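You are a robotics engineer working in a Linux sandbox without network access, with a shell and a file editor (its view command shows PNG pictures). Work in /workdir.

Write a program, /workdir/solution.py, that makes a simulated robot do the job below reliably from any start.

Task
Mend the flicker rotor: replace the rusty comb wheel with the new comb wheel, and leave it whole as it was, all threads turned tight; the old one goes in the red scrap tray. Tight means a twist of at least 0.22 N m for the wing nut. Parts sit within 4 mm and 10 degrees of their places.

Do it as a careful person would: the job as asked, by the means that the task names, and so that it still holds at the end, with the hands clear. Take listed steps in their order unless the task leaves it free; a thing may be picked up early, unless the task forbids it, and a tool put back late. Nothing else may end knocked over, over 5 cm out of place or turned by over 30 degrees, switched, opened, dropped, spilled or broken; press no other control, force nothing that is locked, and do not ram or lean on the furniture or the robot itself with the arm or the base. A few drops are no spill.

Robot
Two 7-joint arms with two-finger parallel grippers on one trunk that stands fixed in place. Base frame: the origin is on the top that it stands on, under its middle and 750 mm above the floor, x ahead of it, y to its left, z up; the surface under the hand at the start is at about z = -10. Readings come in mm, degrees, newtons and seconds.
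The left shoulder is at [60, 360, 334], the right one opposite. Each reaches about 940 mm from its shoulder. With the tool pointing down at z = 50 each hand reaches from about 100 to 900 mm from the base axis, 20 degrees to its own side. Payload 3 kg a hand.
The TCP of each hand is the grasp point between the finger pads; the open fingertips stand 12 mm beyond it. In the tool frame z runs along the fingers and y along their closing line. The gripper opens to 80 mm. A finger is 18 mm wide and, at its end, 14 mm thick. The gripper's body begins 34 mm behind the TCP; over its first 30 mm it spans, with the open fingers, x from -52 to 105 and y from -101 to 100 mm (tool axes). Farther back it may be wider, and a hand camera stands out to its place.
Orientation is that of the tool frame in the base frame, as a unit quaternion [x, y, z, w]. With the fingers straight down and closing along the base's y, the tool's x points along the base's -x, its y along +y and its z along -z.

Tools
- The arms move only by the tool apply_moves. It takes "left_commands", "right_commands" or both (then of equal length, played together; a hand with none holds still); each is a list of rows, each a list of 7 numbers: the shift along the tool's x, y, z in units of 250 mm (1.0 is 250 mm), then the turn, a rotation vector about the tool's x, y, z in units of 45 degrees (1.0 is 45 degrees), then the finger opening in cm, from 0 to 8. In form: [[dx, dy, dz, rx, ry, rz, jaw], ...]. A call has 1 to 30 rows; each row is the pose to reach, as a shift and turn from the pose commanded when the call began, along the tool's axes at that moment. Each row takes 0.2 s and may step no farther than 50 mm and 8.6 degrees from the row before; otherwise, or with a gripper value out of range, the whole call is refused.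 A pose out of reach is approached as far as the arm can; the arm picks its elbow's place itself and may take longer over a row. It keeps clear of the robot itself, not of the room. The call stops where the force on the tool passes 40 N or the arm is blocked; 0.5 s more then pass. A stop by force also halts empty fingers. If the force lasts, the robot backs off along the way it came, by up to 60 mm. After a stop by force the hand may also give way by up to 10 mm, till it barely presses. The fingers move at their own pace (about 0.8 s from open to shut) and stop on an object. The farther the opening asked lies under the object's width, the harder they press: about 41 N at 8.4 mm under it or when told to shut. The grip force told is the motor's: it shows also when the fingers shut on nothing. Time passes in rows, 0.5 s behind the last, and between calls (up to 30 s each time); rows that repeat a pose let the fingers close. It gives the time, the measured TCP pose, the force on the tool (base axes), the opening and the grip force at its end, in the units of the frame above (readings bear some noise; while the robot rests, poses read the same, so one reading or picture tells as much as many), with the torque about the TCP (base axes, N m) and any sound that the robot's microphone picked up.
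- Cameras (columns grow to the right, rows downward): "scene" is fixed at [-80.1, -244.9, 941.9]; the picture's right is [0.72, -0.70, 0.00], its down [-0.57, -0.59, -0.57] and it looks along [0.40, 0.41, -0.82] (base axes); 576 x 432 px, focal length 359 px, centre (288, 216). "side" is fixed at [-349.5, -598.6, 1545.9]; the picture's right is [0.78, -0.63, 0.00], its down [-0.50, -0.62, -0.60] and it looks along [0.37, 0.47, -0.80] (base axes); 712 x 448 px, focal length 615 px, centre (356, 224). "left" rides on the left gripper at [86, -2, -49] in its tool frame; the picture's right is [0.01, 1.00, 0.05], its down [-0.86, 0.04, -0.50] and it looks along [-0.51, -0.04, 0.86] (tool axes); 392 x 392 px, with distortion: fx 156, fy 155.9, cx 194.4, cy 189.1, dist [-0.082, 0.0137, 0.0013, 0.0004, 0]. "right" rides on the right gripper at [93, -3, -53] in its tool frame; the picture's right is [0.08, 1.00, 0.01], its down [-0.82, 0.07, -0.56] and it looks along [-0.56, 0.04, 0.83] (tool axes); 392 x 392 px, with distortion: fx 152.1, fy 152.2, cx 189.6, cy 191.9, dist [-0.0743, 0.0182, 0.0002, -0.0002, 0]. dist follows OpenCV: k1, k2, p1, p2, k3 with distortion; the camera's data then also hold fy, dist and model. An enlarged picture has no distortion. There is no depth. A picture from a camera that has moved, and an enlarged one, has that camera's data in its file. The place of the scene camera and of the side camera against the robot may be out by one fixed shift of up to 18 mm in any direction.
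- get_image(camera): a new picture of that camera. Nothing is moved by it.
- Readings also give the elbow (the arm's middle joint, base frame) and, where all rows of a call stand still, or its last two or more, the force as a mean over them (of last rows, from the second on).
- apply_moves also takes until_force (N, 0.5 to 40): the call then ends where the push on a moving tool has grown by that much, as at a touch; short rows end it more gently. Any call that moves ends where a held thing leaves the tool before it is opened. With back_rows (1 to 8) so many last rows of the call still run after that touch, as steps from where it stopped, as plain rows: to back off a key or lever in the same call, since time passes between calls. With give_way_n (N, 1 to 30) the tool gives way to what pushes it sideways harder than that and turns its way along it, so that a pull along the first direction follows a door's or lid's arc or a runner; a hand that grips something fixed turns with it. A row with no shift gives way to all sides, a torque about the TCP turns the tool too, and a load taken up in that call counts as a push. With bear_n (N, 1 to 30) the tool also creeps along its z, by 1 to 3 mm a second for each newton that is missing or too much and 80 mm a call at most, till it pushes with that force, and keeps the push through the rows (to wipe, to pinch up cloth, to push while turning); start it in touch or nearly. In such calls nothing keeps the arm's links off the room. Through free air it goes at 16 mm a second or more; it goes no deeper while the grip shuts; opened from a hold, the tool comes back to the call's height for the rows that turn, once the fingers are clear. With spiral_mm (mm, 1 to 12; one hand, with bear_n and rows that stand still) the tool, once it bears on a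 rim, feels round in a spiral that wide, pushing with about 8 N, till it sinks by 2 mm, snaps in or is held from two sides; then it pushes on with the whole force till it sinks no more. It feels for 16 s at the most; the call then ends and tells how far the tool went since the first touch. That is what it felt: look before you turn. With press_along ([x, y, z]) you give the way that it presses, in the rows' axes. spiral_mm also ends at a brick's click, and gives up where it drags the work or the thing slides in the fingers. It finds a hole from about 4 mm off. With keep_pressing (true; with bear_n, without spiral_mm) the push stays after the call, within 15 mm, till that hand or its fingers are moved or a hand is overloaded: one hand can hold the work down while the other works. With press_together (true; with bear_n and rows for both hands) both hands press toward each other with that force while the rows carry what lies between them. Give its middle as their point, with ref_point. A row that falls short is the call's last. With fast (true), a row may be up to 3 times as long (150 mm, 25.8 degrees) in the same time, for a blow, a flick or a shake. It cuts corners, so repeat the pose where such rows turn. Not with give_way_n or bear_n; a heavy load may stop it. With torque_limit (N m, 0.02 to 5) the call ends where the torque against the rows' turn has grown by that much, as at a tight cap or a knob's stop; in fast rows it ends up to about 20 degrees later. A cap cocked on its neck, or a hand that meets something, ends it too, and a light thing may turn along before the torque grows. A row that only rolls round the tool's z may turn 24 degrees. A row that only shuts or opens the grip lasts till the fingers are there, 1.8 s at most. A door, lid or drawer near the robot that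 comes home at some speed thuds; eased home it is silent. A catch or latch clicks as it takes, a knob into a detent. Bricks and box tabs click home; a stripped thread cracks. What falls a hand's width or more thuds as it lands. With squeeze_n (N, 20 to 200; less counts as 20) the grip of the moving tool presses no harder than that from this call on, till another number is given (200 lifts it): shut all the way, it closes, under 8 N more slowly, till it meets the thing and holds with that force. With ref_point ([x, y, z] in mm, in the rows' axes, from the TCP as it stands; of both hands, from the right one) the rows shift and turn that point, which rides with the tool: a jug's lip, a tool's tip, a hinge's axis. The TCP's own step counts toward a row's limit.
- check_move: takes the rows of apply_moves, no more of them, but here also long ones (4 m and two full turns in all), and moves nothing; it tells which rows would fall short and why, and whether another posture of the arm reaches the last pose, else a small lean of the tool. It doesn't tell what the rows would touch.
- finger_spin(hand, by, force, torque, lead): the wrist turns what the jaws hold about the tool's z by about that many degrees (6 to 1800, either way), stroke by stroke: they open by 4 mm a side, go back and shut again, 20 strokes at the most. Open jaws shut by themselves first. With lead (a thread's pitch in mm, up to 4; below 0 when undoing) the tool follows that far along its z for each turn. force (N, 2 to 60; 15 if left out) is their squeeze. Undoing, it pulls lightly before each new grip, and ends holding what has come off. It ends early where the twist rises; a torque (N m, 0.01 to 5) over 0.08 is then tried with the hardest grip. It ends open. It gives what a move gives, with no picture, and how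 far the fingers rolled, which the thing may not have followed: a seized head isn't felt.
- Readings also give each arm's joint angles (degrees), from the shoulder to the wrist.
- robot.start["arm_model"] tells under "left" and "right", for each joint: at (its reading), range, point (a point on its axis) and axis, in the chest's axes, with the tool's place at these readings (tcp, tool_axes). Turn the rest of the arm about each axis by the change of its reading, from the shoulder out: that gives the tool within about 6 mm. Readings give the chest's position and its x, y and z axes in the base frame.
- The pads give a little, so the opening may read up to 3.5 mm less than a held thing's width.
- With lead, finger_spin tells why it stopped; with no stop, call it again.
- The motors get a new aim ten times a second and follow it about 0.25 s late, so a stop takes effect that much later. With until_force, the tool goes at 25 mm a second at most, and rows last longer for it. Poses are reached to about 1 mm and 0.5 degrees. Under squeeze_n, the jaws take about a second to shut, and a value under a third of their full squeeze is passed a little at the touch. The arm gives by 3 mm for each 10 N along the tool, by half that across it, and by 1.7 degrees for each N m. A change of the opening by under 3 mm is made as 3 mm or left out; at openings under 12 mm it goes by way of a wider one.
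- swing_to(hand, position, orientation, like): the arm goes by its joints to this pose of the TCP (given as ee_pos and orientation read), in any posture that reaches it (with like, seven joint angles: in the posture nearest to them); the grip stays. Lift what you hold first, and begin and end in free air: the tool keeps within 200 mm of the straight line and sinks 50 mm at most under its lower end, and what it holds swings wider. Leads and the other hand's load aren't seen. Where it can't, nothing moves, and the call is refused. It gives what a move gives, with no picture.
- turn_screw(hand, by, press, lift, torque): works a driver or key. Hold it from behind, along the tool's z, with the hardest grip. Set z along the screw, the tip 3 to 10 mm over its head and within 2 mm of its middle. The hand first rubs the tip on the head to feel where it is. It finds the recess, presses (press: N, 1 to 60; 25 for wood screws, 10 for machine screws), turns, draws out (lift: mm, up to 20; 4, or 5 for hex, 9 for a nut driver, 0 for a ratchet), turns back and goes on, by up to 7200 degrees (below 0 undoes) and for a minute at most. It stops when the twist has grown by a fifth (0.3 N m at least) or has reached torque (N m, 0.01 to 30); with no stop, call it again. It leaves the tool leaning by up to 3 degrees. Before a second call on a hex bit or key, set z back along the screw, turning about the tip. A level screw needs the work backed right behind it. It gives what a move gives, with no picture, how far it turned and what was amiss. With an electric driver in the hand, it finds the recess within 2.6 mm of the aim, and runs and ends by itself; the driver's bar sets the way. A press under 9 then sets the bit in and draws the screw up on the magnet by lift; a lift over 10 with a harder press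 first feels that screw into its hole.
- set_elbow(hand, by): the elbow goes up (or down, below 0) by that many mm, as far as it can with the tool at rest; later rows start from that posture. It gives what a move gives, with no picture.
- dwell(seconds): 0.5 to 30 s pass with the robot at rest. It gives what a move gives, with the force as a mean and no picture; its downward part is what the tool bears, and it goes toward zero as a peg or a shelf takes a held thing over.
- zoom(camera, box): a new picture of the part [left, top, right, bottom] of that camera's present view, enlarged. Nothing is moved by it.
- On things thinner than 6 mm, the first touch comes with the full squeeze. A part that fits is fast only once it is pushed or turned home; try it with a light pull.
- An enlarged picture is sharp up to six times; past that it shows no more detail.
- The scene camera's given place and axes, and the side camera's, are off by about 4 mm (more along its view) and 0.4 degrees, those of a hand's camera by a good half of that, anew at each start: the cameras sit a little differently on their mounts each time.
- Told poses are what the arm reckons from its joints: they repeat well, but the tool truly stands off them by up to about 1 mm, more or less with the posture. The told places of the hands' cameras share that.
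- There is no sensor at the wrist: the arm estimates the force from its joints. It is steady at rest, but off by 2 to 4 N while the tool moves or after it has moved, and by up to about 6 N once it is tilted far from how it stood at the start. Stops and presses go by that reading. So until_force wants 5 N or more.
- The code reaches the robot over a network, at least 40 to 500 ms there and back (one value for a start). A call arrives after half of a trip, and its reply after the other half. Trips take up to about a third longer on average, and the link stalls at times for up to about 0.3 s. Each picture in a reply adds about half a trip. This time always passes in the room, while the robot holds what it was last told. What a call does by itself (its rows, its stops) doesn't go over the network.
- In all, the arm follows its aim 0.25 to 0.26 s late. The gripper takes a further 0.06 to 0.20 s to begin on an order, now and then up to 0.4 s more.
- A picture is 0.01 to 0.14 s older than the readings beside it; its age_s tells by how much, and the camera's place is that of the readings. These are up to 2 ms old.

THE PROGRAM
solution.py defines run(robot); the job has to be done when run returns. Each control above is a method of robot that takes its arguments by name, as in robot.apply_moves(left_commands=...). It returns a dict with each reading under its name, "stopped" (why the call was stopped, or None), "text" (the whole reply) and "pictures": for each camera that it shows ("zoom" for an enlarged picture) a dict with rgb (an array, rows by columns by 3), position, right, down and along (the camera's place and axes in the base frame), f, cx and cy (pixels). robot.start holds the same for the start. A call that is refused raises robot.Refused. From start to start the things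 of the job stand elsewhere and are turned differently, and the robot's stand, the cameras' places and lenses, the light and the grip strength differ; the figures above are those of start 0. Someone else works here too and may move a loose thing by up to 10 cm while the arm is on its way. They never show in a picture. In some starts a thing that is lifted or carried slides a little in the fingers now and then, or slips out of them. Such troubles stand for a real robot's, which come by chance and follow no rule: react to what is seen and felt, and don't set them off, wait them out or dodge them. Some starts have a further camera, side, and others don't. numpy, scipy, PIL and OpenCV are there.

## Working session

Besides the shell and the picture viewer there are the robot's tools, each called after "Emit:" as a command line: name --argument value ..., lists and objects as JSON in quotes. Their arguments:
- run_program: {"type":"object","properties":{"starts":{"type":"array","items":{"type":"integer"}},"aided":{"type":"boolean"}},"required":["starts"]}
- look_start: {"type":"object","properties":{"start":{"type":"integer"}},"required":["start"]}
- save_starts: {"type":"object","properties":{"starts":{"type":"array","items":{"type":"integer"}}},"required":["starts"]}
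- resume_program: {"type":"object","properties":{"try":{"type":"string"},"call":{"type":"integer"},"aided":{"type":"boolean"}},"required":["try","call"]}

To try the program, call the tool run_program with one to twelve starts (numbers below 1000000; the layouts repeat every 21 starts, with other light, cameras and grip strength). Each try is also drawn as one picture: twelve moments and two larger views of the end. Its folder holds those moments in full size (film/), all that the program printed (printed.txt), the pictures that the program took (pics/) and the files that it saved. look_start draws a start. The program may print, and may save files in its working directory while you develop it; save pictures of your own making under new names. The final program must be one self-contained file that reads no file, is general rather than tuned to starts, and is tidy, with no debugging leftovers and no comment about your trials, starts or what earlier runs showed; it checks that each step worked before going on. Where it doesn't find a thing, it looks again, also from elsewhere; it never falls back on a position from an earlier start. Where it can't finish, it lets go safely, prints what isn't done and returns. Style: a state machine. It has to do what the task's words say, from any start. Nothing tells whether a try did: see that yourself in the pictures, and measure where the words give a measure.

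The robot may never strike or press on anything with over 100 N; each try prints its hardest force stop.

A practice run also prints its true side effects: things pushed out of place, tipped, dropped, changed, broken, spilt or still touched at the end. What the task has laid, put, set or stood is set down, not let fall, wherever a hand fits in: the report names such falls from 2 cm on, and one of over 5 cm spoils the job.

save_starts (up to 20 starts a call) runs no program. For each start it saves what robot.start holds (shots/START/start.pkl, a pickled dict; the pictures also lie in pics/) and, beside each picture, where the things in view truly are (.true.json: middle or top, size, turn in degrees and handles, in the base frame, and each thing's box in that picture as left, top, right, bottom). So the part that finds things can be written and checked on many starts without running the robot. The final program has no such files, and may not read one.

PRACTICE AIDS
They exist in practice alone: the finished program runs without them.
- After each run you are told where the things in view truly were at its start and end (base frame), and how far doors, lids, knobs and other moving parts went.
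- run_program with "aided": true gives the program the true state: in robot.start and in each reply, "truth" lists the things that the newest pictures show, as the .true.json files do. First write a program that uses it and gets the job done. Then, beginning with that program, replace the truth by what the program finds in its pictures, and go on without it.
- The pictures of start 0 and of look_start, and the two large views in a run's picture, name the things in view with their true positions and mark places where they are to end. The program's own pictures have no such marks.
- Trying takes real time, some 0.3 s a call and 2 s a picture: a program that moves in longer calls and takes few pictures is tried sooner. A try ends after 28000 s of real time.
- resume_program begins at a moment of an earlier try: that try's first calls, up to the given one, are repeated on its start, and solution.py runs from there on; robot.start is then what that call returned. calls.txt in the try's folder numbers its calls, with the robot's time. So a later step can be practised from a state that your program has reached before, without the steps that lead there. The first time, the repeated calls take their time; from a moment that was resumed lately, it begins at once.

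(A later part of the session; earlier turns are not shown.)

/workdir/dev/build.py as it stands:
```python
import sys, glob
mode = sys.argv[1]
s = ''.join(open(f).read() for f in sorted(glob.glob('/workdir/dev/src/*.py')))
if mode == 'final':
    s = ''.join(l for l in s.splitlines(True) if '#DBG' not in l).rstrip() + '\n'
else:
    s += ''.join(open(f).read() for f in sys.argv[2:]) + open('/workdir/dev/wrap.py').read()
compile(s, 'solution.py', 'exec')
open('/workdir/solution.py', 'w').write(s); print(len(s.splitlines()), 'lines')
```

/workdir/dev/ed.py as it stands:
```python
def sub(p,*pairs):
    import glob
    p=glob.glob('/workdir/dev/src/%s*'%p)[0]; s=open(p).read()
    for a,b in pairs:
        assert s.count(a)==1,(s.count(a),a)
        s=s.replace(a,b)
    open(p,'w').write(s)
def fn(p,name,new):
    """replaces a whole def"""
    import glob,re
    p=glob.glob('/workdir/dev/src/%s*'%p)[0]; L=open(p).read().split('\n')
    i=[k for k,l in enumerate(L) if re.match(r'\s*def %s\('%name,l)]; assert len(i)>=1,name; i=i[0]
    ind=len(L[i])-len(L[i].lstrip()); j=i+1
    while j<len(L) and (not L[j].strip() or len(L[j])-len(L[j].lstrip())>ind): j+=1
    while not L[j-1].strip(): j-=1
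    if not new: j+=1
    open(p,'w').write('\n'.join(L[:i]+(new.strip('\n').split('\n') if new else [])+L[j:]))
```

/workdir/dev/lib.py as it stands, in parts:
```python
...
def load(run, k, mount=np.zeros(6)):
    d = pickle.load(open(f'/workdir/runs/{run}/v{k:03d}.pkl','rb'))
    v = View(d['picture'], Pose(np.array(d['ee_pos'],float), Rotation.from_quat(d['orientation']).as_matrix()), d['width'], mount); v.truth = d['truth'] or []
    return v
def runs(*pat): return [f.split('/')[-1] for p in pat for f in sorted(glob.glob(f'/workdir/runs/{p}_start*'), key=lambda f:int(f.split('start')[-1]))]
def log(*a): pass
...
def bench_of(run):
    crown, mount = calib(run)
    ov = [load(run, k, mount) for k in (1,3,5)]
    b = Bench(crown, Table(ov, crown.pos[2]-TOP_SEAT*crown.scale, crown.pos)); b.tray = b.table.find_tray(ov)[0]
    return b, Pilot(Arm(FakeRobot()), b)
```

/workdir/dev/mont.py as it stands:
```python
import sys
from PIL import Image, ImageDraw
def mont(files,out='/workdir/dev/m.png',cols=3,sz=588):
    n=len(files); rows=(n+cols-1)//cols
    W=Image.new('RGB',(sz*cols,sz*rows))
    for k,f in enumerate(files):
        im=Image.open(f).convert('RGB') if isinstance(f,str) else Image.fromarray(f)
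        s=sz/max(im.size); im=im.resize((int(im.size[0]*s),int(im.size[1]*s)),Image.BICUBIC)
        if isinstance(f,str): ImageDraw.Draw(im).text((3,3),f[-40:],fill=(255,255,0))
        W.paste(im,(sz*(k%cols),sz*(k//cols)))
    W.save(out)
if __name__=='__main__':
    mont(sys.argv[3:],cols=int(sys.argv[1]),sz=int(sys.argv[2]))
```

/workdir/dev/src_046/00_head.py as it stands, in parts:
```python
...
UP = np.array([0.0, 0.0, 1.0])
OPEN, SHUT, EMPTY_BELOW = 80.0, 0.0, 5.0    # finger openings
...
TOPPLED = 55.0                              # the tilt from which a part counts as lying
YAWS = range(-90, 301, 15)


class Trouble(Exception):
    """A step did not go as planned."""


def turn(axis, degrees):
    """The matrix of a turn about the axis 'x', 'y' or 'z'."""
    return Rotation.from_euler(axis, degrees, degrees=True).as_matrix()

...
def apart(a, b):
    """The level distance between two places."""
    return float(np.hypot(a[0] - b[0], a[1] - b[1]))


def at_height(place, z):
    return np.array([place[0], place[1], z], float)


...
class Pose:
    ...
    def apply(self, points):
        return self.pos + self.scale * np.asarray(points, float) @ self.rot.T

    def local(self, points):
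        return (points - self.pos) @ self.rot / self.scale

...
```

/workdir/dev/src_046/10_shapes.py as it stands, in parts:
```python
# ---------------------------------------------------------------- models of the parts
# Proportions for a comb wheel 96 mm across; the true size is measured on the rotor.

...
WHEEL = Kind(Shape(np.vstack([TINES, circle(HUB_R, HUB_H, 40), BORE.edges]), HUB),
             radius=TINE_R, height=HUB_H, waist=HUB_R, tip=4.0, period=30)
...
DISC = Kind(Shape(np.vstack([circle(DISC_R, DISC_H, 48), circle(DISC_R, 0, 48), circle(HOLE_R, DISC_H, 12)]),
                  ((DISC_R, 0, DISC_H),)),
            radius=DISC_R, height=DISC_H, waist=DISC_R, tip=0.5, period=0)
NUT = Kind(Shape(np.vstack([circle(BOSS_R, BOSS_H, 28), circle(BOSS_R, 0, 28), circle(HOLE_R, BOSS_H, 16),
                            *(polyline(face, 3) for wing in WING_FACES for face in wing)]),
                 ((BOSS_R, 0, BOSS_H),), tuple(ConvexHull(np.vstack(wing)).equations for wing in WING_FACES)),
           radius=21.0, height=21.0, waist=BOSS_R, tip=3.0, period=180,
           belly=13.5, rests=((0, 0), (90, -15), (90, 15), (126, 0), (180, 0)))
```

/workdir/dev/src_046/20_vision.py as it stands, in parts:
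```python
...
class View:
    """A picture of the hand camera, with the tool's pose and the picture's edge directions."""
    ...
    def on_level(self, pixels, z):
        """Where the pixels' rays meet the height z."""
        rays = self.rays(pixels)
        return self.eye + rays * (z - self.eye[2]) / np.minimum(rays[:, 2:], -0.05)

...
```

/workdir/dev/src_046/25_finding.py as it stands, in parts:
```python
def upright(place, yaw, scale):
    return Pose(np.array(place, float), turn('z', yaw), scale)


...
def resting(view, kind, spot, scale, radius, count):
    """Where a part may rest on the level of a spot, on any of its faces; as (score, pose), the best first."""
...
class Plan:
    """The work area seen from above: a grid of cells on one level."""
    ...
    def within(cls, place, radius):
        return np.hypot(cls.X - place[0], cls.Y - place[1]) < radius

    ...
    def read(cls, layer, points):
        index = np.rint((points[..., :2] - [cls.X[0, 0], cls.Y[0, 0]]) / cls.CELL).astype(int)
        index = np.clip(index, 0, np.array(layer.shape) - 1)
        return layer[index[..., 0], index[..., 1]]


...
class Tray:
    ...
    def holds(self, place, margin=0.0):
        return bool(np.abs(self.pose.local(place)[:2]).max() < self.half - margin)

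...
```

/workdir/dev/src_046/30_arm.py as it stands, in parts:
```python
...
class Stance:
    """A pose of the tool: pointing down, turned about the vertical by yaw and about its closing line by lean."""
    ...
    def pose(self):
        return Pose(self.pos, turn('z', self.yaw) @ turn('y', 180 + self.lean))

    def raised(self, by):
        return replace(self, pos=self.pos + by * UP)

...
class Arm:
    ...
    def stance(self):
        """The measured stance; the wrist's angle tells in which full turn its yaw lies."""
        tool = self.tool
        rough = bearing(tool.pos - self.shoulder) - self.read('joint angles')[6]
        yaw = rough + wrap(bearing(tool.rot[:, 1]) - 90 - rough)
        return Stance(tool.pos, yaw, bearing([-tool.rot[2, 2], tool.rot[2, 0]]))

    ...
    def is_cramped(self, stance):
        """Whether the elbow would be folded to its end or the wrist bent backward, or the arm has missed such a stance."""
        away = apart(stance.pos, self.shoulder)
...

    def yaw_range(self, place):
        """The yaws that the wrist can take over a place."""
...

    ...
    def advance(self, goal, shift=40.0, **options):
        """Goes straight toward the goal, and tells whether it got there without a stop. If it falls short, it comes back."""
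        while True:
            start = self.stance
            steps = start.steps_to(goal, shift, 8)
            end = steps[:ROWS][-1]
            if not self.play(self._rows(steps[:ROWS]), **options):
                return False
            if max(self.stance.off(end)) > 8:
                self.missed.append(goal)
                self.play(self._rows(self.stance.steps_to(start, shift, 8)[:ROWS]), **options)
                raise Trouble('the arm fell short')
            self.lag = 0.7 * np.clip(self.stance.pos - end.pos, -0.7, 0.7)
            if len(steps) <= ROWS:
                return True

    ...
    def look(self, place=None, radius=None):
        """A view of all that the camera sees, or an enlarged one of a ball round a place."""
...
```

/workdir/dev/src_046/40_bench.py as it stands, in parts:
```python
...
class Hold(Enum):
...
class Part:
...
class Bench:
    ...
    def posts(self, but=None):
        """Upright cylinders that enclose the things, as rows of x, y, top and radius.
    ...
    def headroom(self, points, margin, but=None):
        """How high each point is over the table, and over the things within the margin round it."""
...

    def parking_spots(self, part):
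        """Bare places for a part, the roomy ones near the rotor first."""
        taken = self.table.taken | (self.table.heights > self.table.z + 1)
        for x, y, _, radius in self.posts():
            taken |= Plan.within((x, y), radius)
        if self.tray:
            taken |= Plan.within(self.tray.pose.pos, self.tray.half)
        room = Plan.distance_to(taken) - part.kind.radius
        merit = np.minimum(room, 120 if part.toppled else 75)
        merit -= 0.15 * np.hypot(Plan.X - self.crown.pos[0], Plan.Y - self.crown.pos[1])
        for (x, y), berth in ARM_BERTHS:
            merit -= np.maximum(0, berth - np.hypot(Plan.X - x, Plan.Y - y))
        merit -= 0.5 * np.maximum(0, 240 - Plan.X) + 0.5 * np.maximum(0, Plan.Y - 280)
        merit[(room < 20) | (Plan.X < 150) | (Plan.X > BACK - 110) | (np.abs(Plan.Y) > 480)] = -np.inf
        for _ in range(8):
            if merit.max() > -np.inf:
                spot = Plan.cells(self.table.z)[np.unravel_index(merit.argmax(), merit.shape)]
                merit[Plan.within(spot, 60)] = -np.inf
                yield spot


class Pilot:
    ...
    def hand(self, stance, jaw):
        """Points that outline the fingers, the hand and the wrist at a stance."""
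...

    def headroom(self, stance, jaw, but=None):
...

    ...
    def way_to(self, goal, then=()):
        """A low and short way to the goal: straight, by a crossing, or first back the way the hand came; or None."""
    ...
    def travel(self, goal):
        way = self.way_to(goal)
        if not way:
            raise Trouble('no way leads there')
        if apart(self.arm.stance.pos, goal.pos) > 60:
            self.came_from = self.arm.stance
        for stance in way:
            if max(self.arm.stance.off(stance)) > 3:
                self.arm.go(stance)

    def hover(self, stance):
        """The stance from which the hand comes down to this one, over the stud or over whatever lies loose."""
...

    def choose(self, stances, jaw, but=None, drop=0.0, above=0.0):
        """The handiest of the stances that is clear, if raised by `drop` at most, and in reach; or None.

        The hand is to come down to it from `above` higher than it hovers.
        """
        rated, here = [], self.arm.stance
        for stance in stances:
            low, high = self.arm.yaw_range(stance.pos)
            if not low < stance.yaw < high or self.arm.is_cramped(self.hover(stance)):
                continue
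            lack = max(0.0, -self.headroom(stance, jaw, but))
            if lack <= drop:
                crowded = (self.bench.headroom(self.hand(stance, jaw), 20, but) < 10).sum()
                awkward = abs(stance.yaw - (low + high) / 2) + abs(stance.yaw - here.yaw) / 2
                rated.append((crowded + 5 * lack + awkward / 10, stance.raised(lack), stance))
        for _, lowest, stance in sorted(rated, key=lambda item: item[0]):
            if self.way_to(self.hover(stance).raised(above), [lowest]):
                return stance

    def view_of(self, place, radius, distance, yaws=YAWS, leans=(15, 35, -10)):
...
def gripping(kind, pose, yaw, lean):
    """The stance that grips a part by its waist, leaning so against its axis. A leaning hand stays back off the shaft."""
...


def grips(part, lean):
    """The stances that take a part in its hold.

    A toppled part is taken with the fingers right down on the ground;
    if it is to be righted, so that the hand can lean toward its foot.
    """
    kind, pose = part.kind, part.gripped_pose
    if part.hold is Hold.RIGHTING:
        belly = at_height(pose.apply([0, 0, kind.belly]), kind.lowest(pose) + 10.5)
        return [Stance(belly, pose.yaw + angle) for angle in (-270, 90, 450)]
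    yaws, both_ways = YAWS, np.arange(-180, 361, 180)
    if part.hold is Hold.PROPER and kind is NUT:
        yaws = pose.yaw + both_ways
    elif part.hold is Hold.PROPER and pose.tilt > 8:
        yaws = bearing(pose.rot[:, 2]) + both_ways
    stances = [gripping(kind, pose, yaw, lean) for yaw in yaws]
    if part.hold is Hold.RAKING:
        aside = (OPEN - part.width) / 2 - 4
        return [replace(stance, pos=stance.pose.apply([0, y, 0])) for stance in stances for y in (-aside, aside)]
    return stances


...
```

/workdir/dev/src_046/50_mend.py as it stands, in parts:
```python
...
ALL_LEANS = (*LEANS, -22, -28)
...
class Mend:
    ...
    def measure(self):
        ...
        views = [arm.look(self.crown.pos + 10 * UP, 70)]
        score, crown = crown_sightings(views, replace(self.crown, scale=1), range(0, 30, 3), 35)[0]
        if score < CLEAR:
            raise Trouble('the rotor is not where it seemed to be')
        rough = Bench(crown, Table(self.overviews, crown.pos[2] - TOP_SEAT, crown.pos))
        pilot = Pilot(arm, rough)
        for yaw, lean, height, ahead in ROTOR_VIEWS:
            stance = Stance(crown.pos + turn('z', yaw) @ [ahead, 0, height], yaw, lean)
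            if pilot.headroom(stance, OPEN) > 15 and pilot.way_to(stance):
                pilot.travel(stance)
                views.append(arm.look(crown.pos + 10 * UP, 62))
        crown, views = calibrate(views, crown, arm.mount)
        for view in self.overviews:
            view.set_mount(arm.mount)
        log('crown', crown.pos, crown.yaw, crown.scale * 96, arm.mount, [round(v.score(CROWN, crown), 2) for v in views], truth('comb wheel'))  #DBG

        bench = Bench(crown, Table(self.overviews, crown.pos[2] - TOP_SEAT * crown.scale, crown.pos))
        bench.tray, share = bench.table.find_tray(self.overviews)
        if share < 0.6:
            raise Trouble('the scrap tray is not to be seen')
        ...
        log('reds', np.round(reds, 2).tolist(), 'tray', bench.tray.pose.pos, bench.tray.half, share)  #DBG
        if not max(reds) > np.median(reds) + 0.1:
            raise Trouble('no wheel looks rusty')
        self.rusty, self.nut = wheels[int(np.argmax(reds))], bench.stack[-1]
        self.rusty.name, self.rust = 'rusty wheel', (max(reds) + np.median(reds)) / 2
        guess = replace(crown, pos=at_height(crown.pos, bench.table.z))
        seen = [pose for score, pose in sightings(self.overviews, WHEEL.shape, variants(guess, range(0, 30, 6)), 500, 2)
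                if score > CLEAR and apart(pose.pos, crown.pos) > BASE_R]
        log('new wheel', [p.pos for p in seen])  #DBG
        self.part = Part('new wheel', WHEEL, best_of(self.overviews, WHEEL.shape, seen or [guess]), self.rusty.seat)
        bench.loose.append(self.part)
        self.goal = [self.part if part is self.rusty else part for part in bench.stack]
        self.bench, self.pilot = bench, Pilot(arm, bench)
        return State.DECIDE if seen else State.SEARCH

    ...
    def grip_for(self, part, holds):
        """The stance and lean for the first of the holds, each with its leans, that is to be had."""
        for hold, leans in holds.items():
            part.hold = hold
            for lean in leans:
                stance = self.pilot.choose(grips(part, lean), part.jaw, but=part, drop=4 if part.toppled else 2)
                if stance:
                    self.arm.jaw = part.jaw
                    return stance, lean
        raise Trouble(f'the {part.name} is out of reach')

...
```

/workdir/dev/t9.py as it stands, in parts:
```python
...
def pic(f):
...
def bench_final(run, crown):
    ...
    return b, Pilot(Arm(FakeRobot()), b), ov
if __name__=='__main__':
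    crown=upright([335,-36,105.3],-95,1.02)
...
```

View /workdir/dev/m.png

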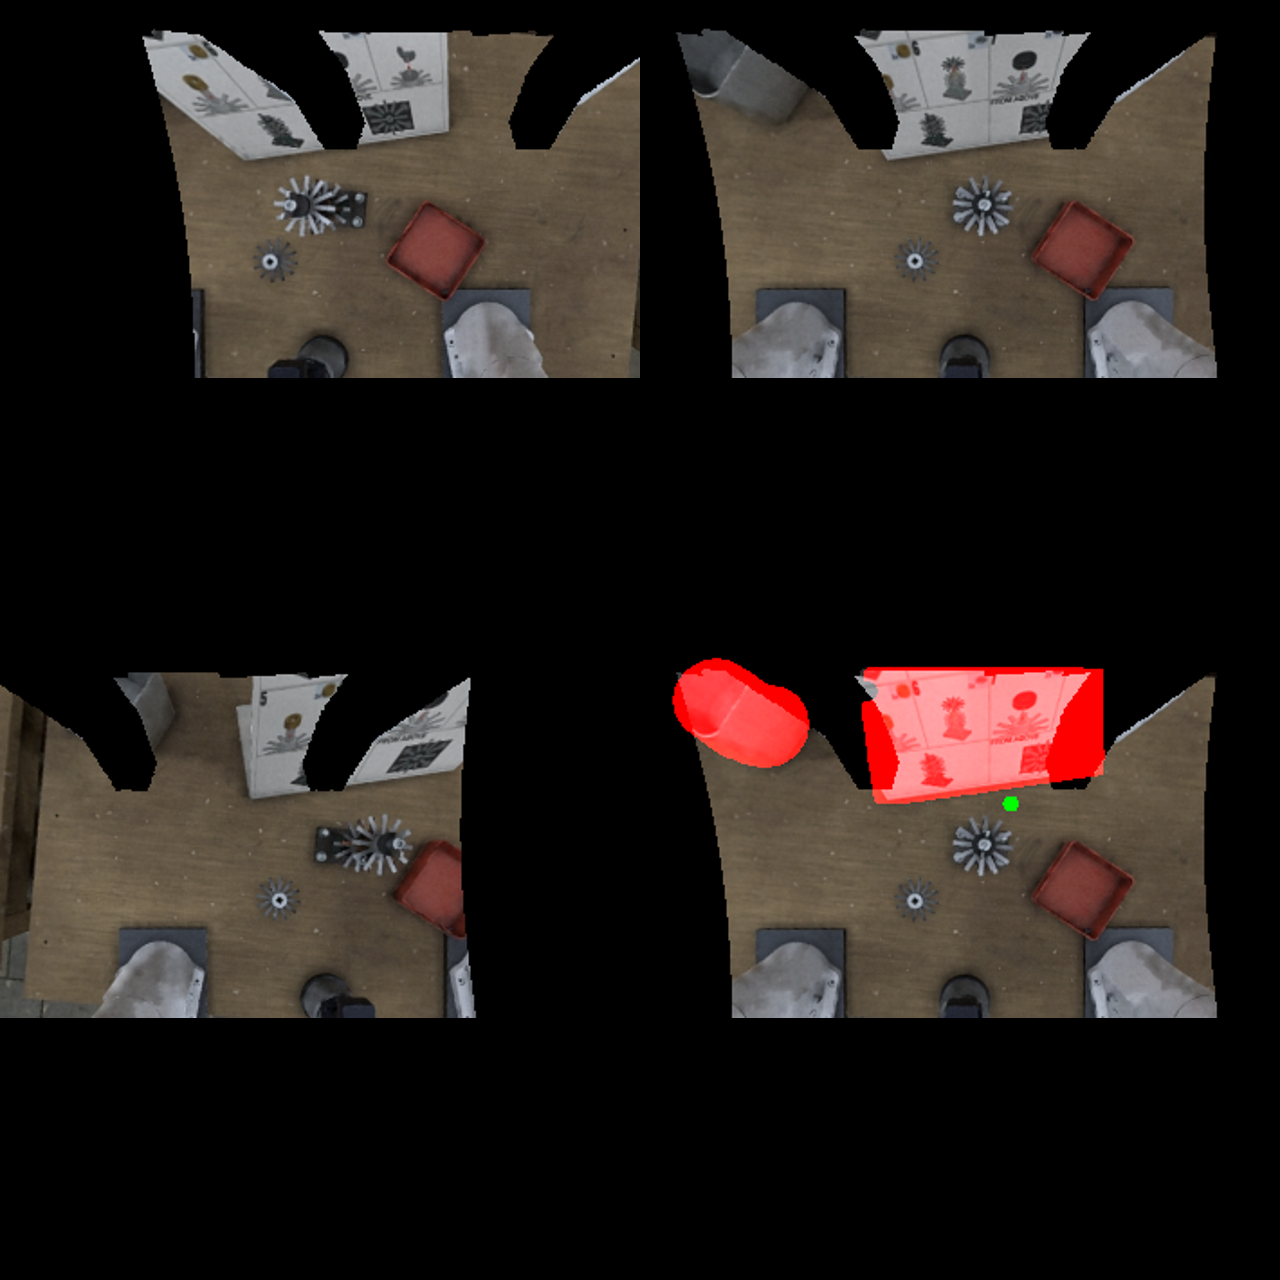

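```bash
cd /workdir/dev && cat > t10.py <<'EOF'
from t9 import *
crown=upright([335,-36,105.3],-95,1.02)
b,p,ov=bench_final('046_start47',crown)
nut=b.stack.pop(); disc=b.stack.pop(); disc.pose=upright([434,-105,b.table.z],0,1.02); nut.pose=upright([339,184,b.table.z],98,1.02); b.loose+=[disc,nut]
print('yaw range',p.arm.yaw_range(disc.pose.pos))
for lean in (0,-8,8,-15,15,25):
    out=[]
    for yaw in range(-90,301,3):
        s=gripping(DISC,disc.pose,yaw,lean); pts=p.hand(s,disc.jaw); h=b.headroom(pts,2,disc); k=h.argmin()
        if h[k]>-32: out.append((yaw,int(h[k]),s.pose.local(pts[k]).round().astype(int).tolist()))
    print(lean,out)
import json
for st in (5,7,4):
    for f in glob.glob(f'/workdir/shots/{st}/pics/*scene*.true.json'):
        t=json.load(open(f)); t=t if isinstance(t,list) else t.get('things',t)
        print(st,[x for x in t if x['name']=='leaflet'])
EOF
python3 t10.py
```

```text
yaw range (-72.72025220097356, 231.27974779902644)
0 [(3, 0, [9, 28, 12]), (6, 0, [9, 28, 12]), (9, 0, [9, 28, 12]), (12, 0, [9, 28, 12]), (15, -28, [27, 94, -75])]
-8 [(3, -7, [31, 71, -100]), (6, -7, [31, 63, -100]), (9, -31, [27, 71, -75])]
8 [(3, -13, [-52, -18, -42]), (6, -13, [-52, -18, -42]), (9, -22, [-52, -9, -42]), (12, -22, [-52, -9, -42]), (15, -22, [-52, -18, -42]), (18, -22, [-52, -18, -42]), (21, -22, [-52, -18, -42])]
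-15 []
15 [(3, -28, [-52, -18, -42]), (6, -28, [-52, -18, -42])]
25 []
5 [{'name': 'leaflet', 'centre': [571.0, -41.0, 133.0], 'size': [447.0, 205.0, 282.0], 'yaw': -82.0, 'tilt': 0, 'foot_top_z': [-8.0, 274.0], 'box': [306, 109, 524, 336]}]
7 [{'name': 'leaflet', 'centre': [448.0, 189.0, 136.0], 'size': [439.0, 201.0, 278.0], 'yaw': -92.0, 'tilt': 0, 'foot_top_z': [-2.0, 275.0], 'box': [303, 78, 510, 290]}]
4 [{'name': 'leaflet', 'centre': [538.0, 45.0, 127.0], 'size': [404.0, 185.0, 255.0], 'yaw': -92.0, 'tilt': 0, 'foot_top_z': [-1.0, 254.0], 'box': [67, 197, 223, 432]}]
```

```bash
cd /workdir/dev && nproc && cat > t11.py <<'EOF'
import os; os.environ['OMP_NUM_THREADS']='1'; os.environ['OPENBLAS_NUM_THREADS']='1'
from lib import *
from multiprocessing import Pool
R={}
for r in runs('03?','04?'):
    s=int(r.split('start')[1])
    if 21<=s<=40 and os.path.exists(f'/workdir/runs/{r}/log.txt') and os.path.exists(f'/workdir/runs/{r}/v005.pkl'): R[s]=r
def clear(p,part,step):
    for hold in (Hold.ANYHOW,Hold.RAKING):
        part.hold=hold
        for lean in ALL_LEANS:
            for yaw in sorted(range(-90,301,step),key=lambda y:(y%45!=0,y%15!=0)):
                s0=gripping(part.kind,part.pose,yaw,lean); a=(OPEN-part.width)/2-4
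                lo,hi=p.arm.yaw_range(s0.pos)
                if not lo<yaw<hi or p.arm.is_cramped(p.hover(s0)): continue
                for s in ([s0] if hold is Hold.ANYHOW else [replace(s0,pos=s0.pose.apply([0,y,0])) for y in (-a,a)]):
                    if p.headroom(s,part.jaw,part)>-2: return True
    return False
def one(run):
    rng=np.random.default_rng(1); b,p=bench_of(run); z=b.table.z; sc=b.crown.scale
    t=[x for k in (1,3,5) for x in load(run,k).truth if x['name']=='comb wheel' and x['centre'][2]<20][0]
    new=Part('new wheel',WHEEL,upright(at_height(t['centre'],z),0,sc),b.stack[2].seat); b.loose.append(new)
    off=[]
    for _ in range(4):
        part=b.stack.pop()
        for spot in b.parking_spots(part):
            if not all(p.arm.is_cramped(p.hover(Stance(spot,y))) for y in YAWS): break
        part.pose=upright(spot,0,sc); b.loose.append(part); off.append(part)
    b.stack.pop(); res=[]; bad=[]
    for part in [new]+off[::-1]:
        home=part.pose; n=0; miss=np.zeros(3,int)
        for _ in range(200):
            a=rng.uniform(0,6.283); q=home.pos+rng.uniform(40,100)*np.array([np.cos(a),np.sin(a),0])
            x,y,top,rad=b.posts(part).T
            if (np.hypot(x-q[0],y-q[1])-rad).min()<part.kind.radius+10 or apart(q,b.crown.pos)<55+part.kind.radius or b.tray.holds(q): continue
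            if (b.table.heights[Plan.within(q,part.kind.radius)]>z+1).any() or q[0]<60 or (q[0]<170+part.kind.radius and abs(q[1])>255-part.kind.radius): continue
            part.pose=upright(q,0,sc); n+=1
            if not clear(p,part,15):
                m=[1,not clear(p,part,5),not clear(p,part,3)]; miss+=m; bad.append((part.name,q[:2].astype(int).tolist(),[int(k) for k in m]))
            if n==30: break
        res.append((n,*miss)); b.loose.remove(part); part.pose=part.seat; b.stack.append(part)
    return run,np.array(res),bad
if __name__=='__main__':
    tot=0
    with Pool() as P:
        for run,res,bad in P.imap(one,R.values()):
            tot=tot+res
            if bad: print(run,res[:,1:].T.tolist(),flush=True)
    print(len(R),'layouts; rows new wheel, spacer, top wheel, disc, nut; cols n, miss15, miss5, miss3'); print(tot)
EOF
time python3 t11.py
```

```text
2
041_start21 [[0, 2, 0, 0, 0], [0, 2, 0, 0, 0], [0, 2, 0, 0, 0]]
041_start22 [[0, 2, 0, 0, 0], [0, 1, 0, 0, 0], [0, 0, 0, 0, 0]]
041_start23 [[0, 2, 0, 2, 0], [0, 0, 0, 1, 0], [0, 0, 0, 1, 0]]
041_start24 [[0, 1, 3, 0, 0], [0, 0, 2, 0, 0], [0, 0, 1, 0, 0]]
041_start25 [[0, 0, 0, 9, 1], [0, 0, 0, 6, 0], [0, 0, 0, 7, 0]]
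041_start26 [[0, 1, 0, 1, 0], [0, 1, 0, 0, 0], [0, 1, 0, 0, 0]]
041_start28 [[0, 1, 0, 4, 1], [0, 0, 0, 3, 1], [0, 0, 0, 3, 1]]
041_start29 [[0, 4, 0, 7, 0], [0, 3, 0, 5, 0], [0, 3, 0, 4, 0]]
041_start30 [[0, 1, 0, 0, 1], [0, 1, 0, 0, 0], [0, 1, 0, 0, 0]]
041_start31 [[0, 1, 0, 0, 0], [0, 1, 0, 0, 0], [0, 1, 0, 0, 0]]
041_start32 [[0, 0, 0, 1, 0], [0, 0, 0, 1, 0], [0, 0, 0, 1, 0]]
042_start34 [[0, 2, 0, 0, 0], [0, 0, 0, 0, 0], [0, 0, 0, 0, 0]]
042_start37 [[0, 0, 0, 1, 0], [0, 0, 0, 0, 0], [0, 0, 0, 0, 0]]
042_start39 [[0, 2, 0, 0, 0], [0, 1, 0, 0, 0], [0, 1, 0, 0, 0]]
20 layouts; rows new wheel, spacer, top wheel, disc, nut; cols n, miss15, miss5, miss3
[[597   0   0   0]
 [600  19  10   9]
 [600   3   2   1]
 [600  25  16  16]
 [600   3   1   1]]
real	2m6.537s
user	4m9.610s
sys	0m0.192s
```

```bash
cd /workdir/dev && python3 - <<'EOF'
from ed import *
sub('40',("""        merit = np.minimum(room, 120 if part.toppled else 75)
        merit -= 0.15 * np.hypot(Plan.X - self.crown.pos[0], Plan.Y - self.crown.pos[1])
""","""        merit = np.minimum(room, 120) - 0.15 * np.hypot(Plan.X - self.crown.pos[0], Plan.Y - self.crown.pos[1])
"""))
s=open('t11.py').read()
s=s.replace("b.stack.pop(); res=[]; bad=[]","b.stack.pop(); res=[]; bad=[]; homes=[o.pose.pos[:2].astype(int).tolist() for o in off]")
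s=s.replace("return run,np.array(res),bad","return (run,homes),np.array(res),bad").replace("if bad: print(run,res[:,1:].T.tolist(),flush=True)","print(*run,res[:,2].tolist(),[x[1] for x in bad if x[2][1]][:3],flush=True)").replace(",not clear(p,part,3)]",",0]")
open('t11.py','w').write(s)
EOF
time python3 t11.py
```

```text
041_start21 [[448, -104], [376, 28], [424, -288], [284, 44]] [0, 0, 0, 0, 0] []
041_start22 [[236, -16], [396, -52], [500, -288], [460, 228]] [0, 1, 0, 0, 0] [[503, 145]]
041_start23 [[244, -40], [348, -12], [368, 264], [240, 36]] [0, 0, 0, 0, 0] []
041_start24 [[336, 176], [312, -80], [416, -460], [488, -264]] [0, 3, 0, 0, 0] [[549, -231], [547, -204], [498, -174]]
041_start25 [[428, -324], [348, 204], [412, -480], [176, -8]] [0, 0, 0, 0, 0] []
041_start26 [[424, -428], [340, 184], [392, 340], [400, -164]] [0, 2, 0, 0, 0] [[395, -78], [410, -74]]
042_start27 [[388, -188], [384, 124], [376, 264], [420, 48]] [0, 1, 0, 0, 0] [[463, -34]]
041_start28 [[448, -208], [432, -368], [376, -140], [276, 28]] [0, 5, 0, 0, 0] [[310, 97], [307, 89], [311, 84]]
041_start29 [[232, 24], [500, -280], [328, 28], [384, 296]] [0, 3, 0, 0, 0] [[405, 213], [383, 229], [410, 222]]
041_start30 [[416, -248], [432, -404], [392, 172], [344, -92]] [0, 1, 0, 0, 0] [[373, 2]]
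041_start31 [[500, 220], [276, 108], [376, 96], [376, -168]] [0, 1, 0, 0, 0] [[405, -73]]
041_start32 [[324, 0], [180, 20], [500, -316], [256, 52]] [0, 0, 0, 0, 0] []
042_start33 [[296, -72], [400, -12], [376, 260], [176, -4]] [0, 0, 0, 0, 0] []
042_start34 [[360, -48], [484, -260], [240, -36], [428, -404]] [0, 0, 0, 0, 0] []
042_start35 [[448, 300], [392, -60], [496, -292], [240, 8]] [0, 0, 0, 0, 0] []
042_start36 [[428, -308], [336, 136], [392, 280], [268, 108]] [0, 0, 0, 0, 0] []
042_start37 [[440, -380], [376, 208], [376, -20], [252, -44]] [0, 0, 0, 0, 0] []
042_start38 [[436, -232], [348, -28], [428, -404], [360, 224]] [0, 0, 0, 0, 0] []
042_start39 [[400, -116], [420, -272], [412, -12], [440, -420]] [0, 0, 0, 0, 0] []
042_start40 [[480, -272], [436, -80], [164, 20], [412, 168]] [0, 0, 0, 0, 0] []
20 layouts; rows new wheel, spacer, top wheel, disc, nut; cols n, miss15, miss5, miss3
[[600   0   0   0]
 [600  24  17   0]
 [549   0   0   0]
 [600   1   0   0]
 [600   0   0   0]]
real	0m56.060s
user	1m48.042s
sys	0m0.170s
```

```bash
cd /workdir/dev && cp src_046/40_bench.py src/40_bench.py && diff -r src src_046 && head -60 ../runs/046_start49/calls.txt | awk '{printf "%s; ", $0}'; echo; grep -n TROUBLE ../runs/041_start28/log.txt; python3 - <<'EOF'
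import json,glob
for run,sl in (('046_start49',slice(4,26)),('046_start55',slice(-32,-10))):
    for f in sorted(glob.glob(f'/workdir/runs/{run}/pics/*.json'),key=lambda f:int(f.split('/')[-1].split('_')[0]))[sl]:
        j=json.load(open(f)); print(run[-2:],f.split('/')[-1],j['position'],round(j['f']))
EOF
```

```text
1 0.8 s apply_moves; 2 1.9 s dwell; 3 5.4 s apply_moves; 4 8.2 s swing_to; 5 10.6 s apply_moves; 6 10.7 s get_image; 7 10.8 s zoom; 8 15.5 s apply_moves; 9 15.6 s get_image; 10 15.7 s zoom; 11 19.4 s apply_moves; 12 19.4 s get_image; 13 19.6 s zoom; 14 23.3 s apply_moves; 15 25.0 s apply_moves; 16 25.1 s zoom; 17 27.0 s check_move; 18 27.1 s check_move; 19 27.9 s apply_moves; 20 29.1 s apply_moves; 21 29.2 s zoom; 22 29.4 s check_move; 23 29.5 s check_move; 24 32.5 s apply_moves; 25 32.6 s zoom; 26 32.8 s check_move; 27 33.0 s check_move; 28 36.0 s apply_moves; 29 36.0 s zoom; 30 36.3 s check_move; 31 36.3 s check_move; 32 36.5 s check_move; 33 36.6 s check_move; 34 38.0 s apply_moves; 35 42.0 s apply_moves; 36 44.9 s apply_moves; 37 46.3 s apply_moves; 38 47.9 s apply_moves; 39 49.0 s dwell; 40 52.5 s apply_moves; 41 53.7 s swing_to; 42 56.3 s apply_moves; 43 56.4 s get_image; 44 56.5 s zoom; 45 61.2 s apply_moves; 46 61.2 s get_image; 47 61.4 s zoom; 48 65.3 s apply_moves; 49 65.4 s get_image; 50 65.5 s zoom; 51 69.2 s apply_moves; 52 70.9 s apply_moves; 53 71.0 s zoom; 54 72.6 s check_move; 55 72.7 s check_move; 56 73.5 s apply_moves; 57 74.7 s apply_moves; 58 74.7 s zoom; 59 74.9 s check_move; 60 75.0 s check_move; 
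49 008_right.json [317.8, -251.1, 427.6] 171
49 009_zoom.json [318.3, -250.7, 427.3] 328
49 011_right.json [319.3, -20.0, 426.7] 171
49 012_zoom.json [319.3, -19.9, 426.6] 326
49 015_right.json [317.3, 209.1, 427.4] 171
49 016_zoom.json [317.3, 208.9, 427.3] 327
49 020_zoom.json [145.2, 117.1, 336.5] 647
49 026_zoom.json [148.0, 117.5, 236.2] 472
49 030_zoom.json [262.4, 64.6, 236.6] 474
49 035_zoom.json [314.7, 178.6, 236.6] 474
49 052_right.json [318.1, -250.5, 428.6] 171
49 053_zoom.json [317.8, -250.1, 428.5] 328
49 056_right.json [318.0, -20.4, 427.8] 171
49 057_zoom.json [318.0, -20.4, 427.8] 328
49 059_right.json [317.8, 210.4, 426.3] 171
49 060_zoom.json [318.0, 210.2, 426.5] 327
49 064_zoom.json [144.3, 116.7, 335.8] 647
49 070_zoom.json [149.5, 117.6, 236.0] 470
49 074_zoom.json [263.2, 64.9, 236.7] 475
49 079_zoom.json [315.1, 178.5, 236.1] 472
49 098_zoom.json [229.6, 134.9, 279.2] 515
49 104_zoom.json [191.2, 35.0, 199.0] 461
55 265_zoom.json [266.1, -258.9, 287.6] 231
55 270_zoom.json [308.9, 82.2, 282.6] 663
55 281_right.json [240.7, -249.0, 179.2] 148
55 287_zoom.json [240.9, -248.6, 169.9] 520
55 296_zoom.json [374.5, 138.9, 115.8] 484
55 306_zoom.json [317.3, 30.3, 223.5] 329
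55 314_zoom.json [318.8, 32.3, 233.9] 605
55 319_zoom.json [307.6, 18.8, 116.6] 488
55 330_zoom.json [322.4, 32.8, 223.8] 325
55 338_zoom.json [323.0, 32.0, 234.5] 562
55 343_zoom.json [430.4, -325.3, 116.2] 484
55 353_zoom.json [319.1, 30.3, 225.1] 327
55 360_zoom.json [318.2, 32.1, 234.9] 530
55 365_zoom.json [242.3, -111.3, 115.3] 484
55 373_zoom.json [173.5, -105.6, 116.1] 484
55 384_zoom.json [323.6, 31.9, 223.4] 316
55 392_zoom.json [322.6, 31.2, 233.1] 479
55 397_zoom.json [350.9, -126.4, 115.7] 484
55 403_zoom.json [323.1, -74.1, 287.4] 348
55 404_zoom.json [322.8, -74.4, 287.2] 949
55 405_zoom.json [322.8, -74.4, 287.2] 931
55 406_zoom.json [322.8, -74.4, 287.2] 949
```

View /workdir/runs/046_start49/film.png

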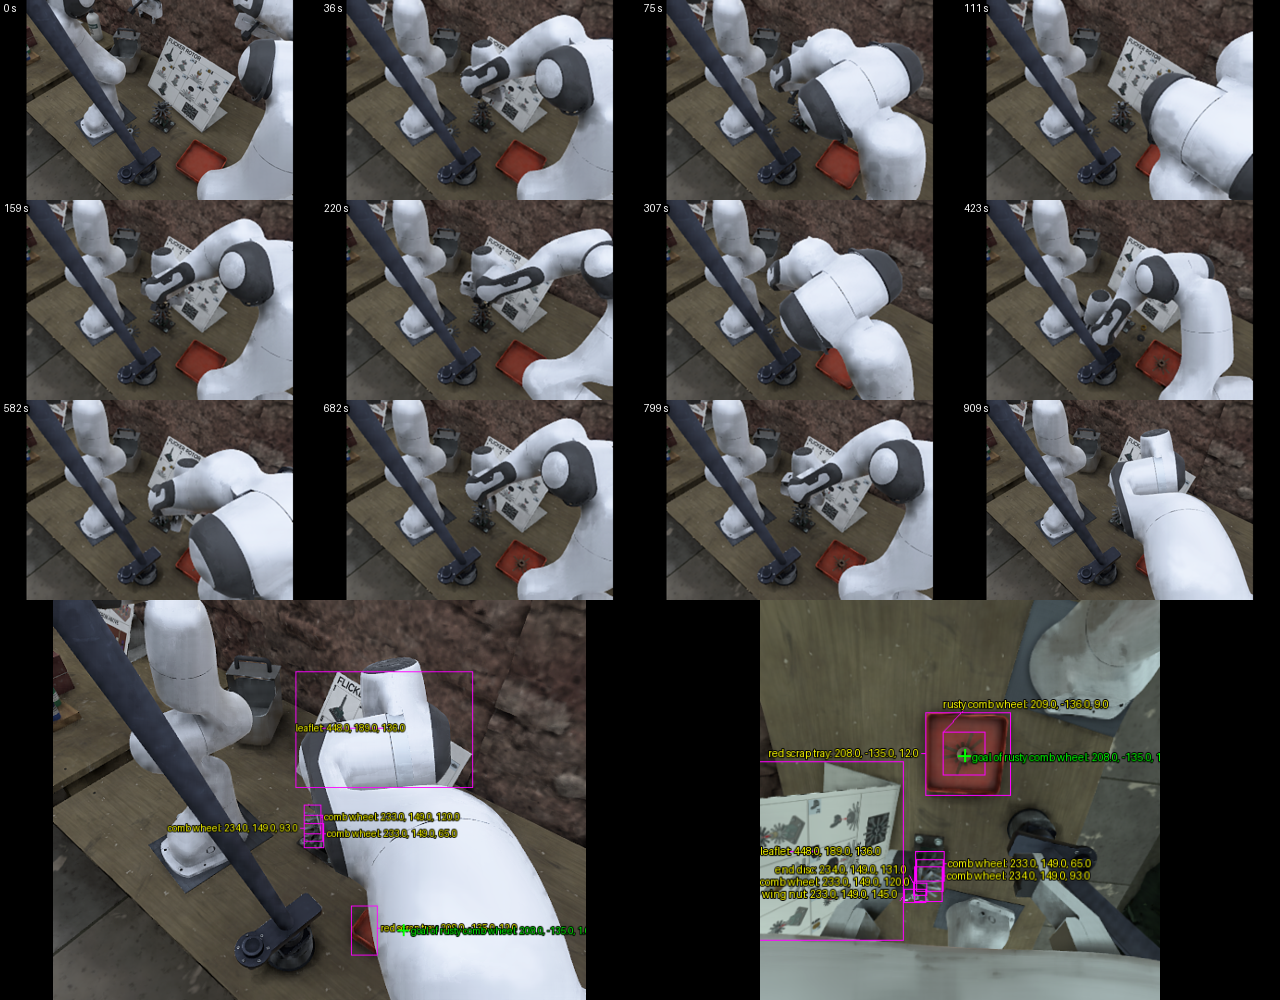

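```bash
cd /workdir/dev && python3 mont.py 3 420 ../runs/046_start55/pics/365_zoom.png ../runs/046_start55/pics/373_zoom.png ../runs/046_start55/pics/397_zoom.png; python3 - <<'EOF'
from t9 import *
for n in (365,373):
    p=pic(f'/workdir/runs/046_start55/pics/{n}_zoom.png')
    View._beside_hand=lambda s,j:np.ones(s.rgb.shape[:2],bool)
    v=View(p,Stance(np.zeros(3),0).pose,50,np.zeros(6)); c=v.on_level(v.centre,-3.3)[0]
    print(n,[(round(s,2),q.pos.round(1)) for s,q in resting(v,DISC,c,0.97,60,2)][:2])
EOF
```

```text
365 [(0.87, array([215.1, -23.4,  -3.8])), (0.11, array([242.1,  11.2,  -3.3]))]
373 [(0.83, array([215.4, -23.5,  -3.8])), (0.16, array([271.1, -11.6,  -3.3]))]
```

View /workdir/dev/m.png

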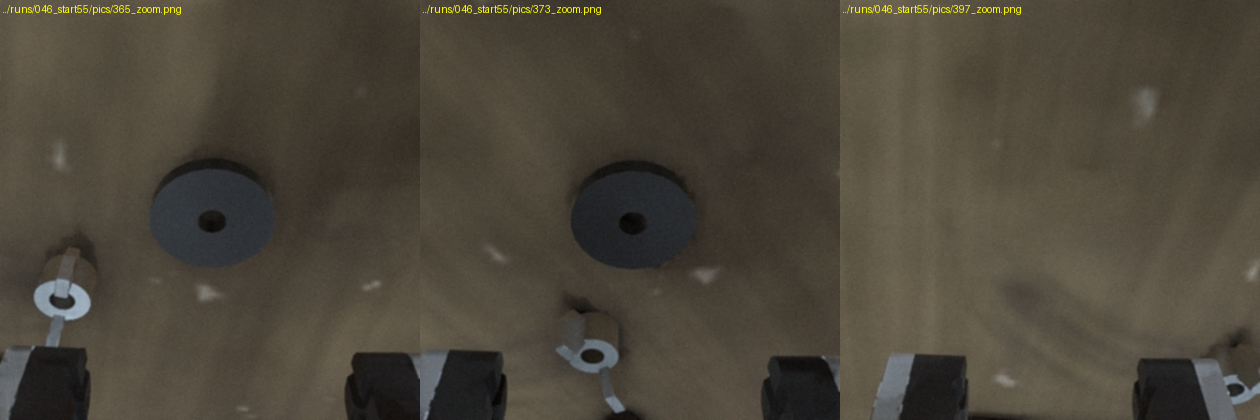

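```bash
cd /workdir/dev && python3 - <<'EOF'
from ed import *
sub('00',("""YAWS = range(-90, 301, 15)
""","""YAWS, FINE_YAWS = range(-90, 301, 15), range(-90, 301, 5)
"""),('''    """A step did not go as planned."""
''','''    """A step did not go as planned."""


class OutOfReach(Trouble):
    """The arm cannot get somewhere; nothing has stopped it."""
'''))
sub('30',("raise Trouble('the arm fell short')","raise OutOfReach('the arm fell short')"))
sub('40',("raise Trouble('no way leads there')","raise OutOfReach('no way leads there')"),
("""        rated, here = [], self.arm.stance
""","""        rated, tried, here = [], [], self.arm.stance
"""),
("""            if self.way_to(self.hover(stance).raised(above), [lowest]):
                return stance
""","""            if all(max(stance.off(other)) > 12 for other in tried):
                if self.way_to(self.hover(stance).raised(above), [lowest]):
                    return stance
                tried.append(stance)
"""),
("""    yaws, both_ways = YAWS, np.arange(-180, 361, 180)
    if part.hold is Hold.PROPER and kind is NUT:
        yaws = pose.yaw + both_ways
    elif part.hold is Hold.PROPER and pose.tilt > 8:
""","""    yaws, both_ways = YAWS, np.arange(-180, 361, 180)
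    if part.hold is not Hold.PROPER:
        yaws = FINE_YAWS
    elif kind is NUT:
        yaws = pose.yaw + both_ways
    elif pose.tilt > 8:
"""))
sub('50',("""            if pilot.headroom(stance, OPEN) > 15 and pilot.way_to(stance):
                pilot.travel(stance)
                views.append(arm.look(crown.pos + 10 * UP, 62))
""","""            if pilot.headroom(stance, OPEN) > 15:
                with suppress(OutOfReach):
                    pilot.travel(stance)
                    views.append(arm.look(crown.pos + 10 * UP, 62))
"""),("raise Trouble(f'the {part.name} is out of reach')","raise OutOfReach(f'the {part.name} is out of reach')"))
EOF
cd /workdir && python3 dev/build.py dev
```

```text
1798 lines
```

Emit:
run_program --starts '[47,49]' --aided true

```text
start 47: the program ran to its end; ended at 642 s after 420 calls; force stops 0; side effects: none; picture: runs/047_start47/film.png
truly, at the start (base frame, mm): comb wheel middle [335.0, -36.0, 58.0], turned -95.0 degrees; comb wheel middle [221.0, 105.0, 0.0], turned 52.0 degrees; brass spacer middle [335.0, -36.0, 100.0], turned -95.0 degrees; comb wheel middle [335.0, -36.0, 113.0], turned -95.0 degrees; end disc middle [335.0, -36.0, 124.0], turned -95.0 degrees; wing nut middle [335.0, -36.0, 138.0], turned 166.0 degrees; rusty comb wheel middle [335.0, -36.0, 86.0], turned -95.0 degrees; red scrap tray inside top [245.0, -247.0, -4.0], turned -124.0 degrees; leaflet middle [571.0, -40.0, 133.0], turned -82.0 degrees; red scrap tray middle [245.0, -247.0, 7.0], turned -124.0 degrees
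truly, at the end (base frame, mm): comb wheel middle [335.0, -36.0, 58.0], turned -98.0 degrees; comb wheel middle [335.0, -36.0, 85.0], turned 80.0 degrees; brass spacer middle [334.0, -36.0, 99.0], turned -99.0 degrees; comb wheel middle [335.0, -36.0, 113.0], turned -101.0 degrees; end disc middle [334.0, -36.0, 123.0], turned -138.0 degrees; wing nut middle [335.0, -36.0, 137.0], turned -124.0 degrees; rusty comb wheel middle [245.0, -248.0, 4.0], turned -174.0 degrees; red scrap tray inside top [245.0, -247.0, -4.0], turned -124.0 degrees; red scrap tray middle [245.0, -247.0, 7.0], turned -124.0 degrees; leaflet middle [571.0, -40.0, 133.0], turned -82.0 degrees
The rotor is mended, its nut tightened with 0.86 N m; the rusty wheel is in the tray.

start 49: the program ran to its end; ended at 719 s after 578 calls; force stops 0; side effects: none; picture: runs/047_start49/film.png
truly, at the start (base frame, mm): comb wheel middle [233.0, 149.0, 65.0], turned -81.0 degrees; comb wheel middle [77.0, 209.0, 5.0], turned -132.0 degrees; comb wheel middle [233.0, 149.0, 121.0], turned -81.0 degrees; end disc middle [233.0, 149.0, 132.0], turned -81.0 degrees; wing nut middle [233.0, 149.0, 147.0], turned -37.0 degrees; rusty comb wheel middle [233.0, 149.0, 93.0], turned -81.0 degrees; red scrap tray inside top [208.0, -135.0, 1.0], turned -78.0 degrees; flicker case middle [396.0, 681.0, 108.0], turned -53.0 degrees; leaflet middle [448.0, 189.0, 136.0], turned -92.0 degrees
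truly, at the end (base frame, mm): comb wheel middle [233.0, 149.0, 65.0], turned -82.0 degrees; comb wheel middle [233.0, 149.0, 92.0], turned -176.0 degrees; comb wheel middle [233.0, 149.0, 120.0], turned -87.0 degrees; end disc middle [233.0, 148.0, 131.0], turned -102.0 degrees; wing nut middle [233.0, 149.0, 145.0], turned 160.0 degrees; rusty comb wheel middle [208.0, -136.0, 9.0], turned -96.0 degrees; red scrap tray inside top [208.0, -135.0, 1.0], turned -78.0 degrees; red scrap tray middle [208.0, -135.0, 12.0], turned -78.0 degrees; leaflet middle [448.0, 189.0, 136.0], turned -92.0 degrees
The rotor is mended, its nut tightened with 0.79 N m; the rusty wheel is in the tray.
```

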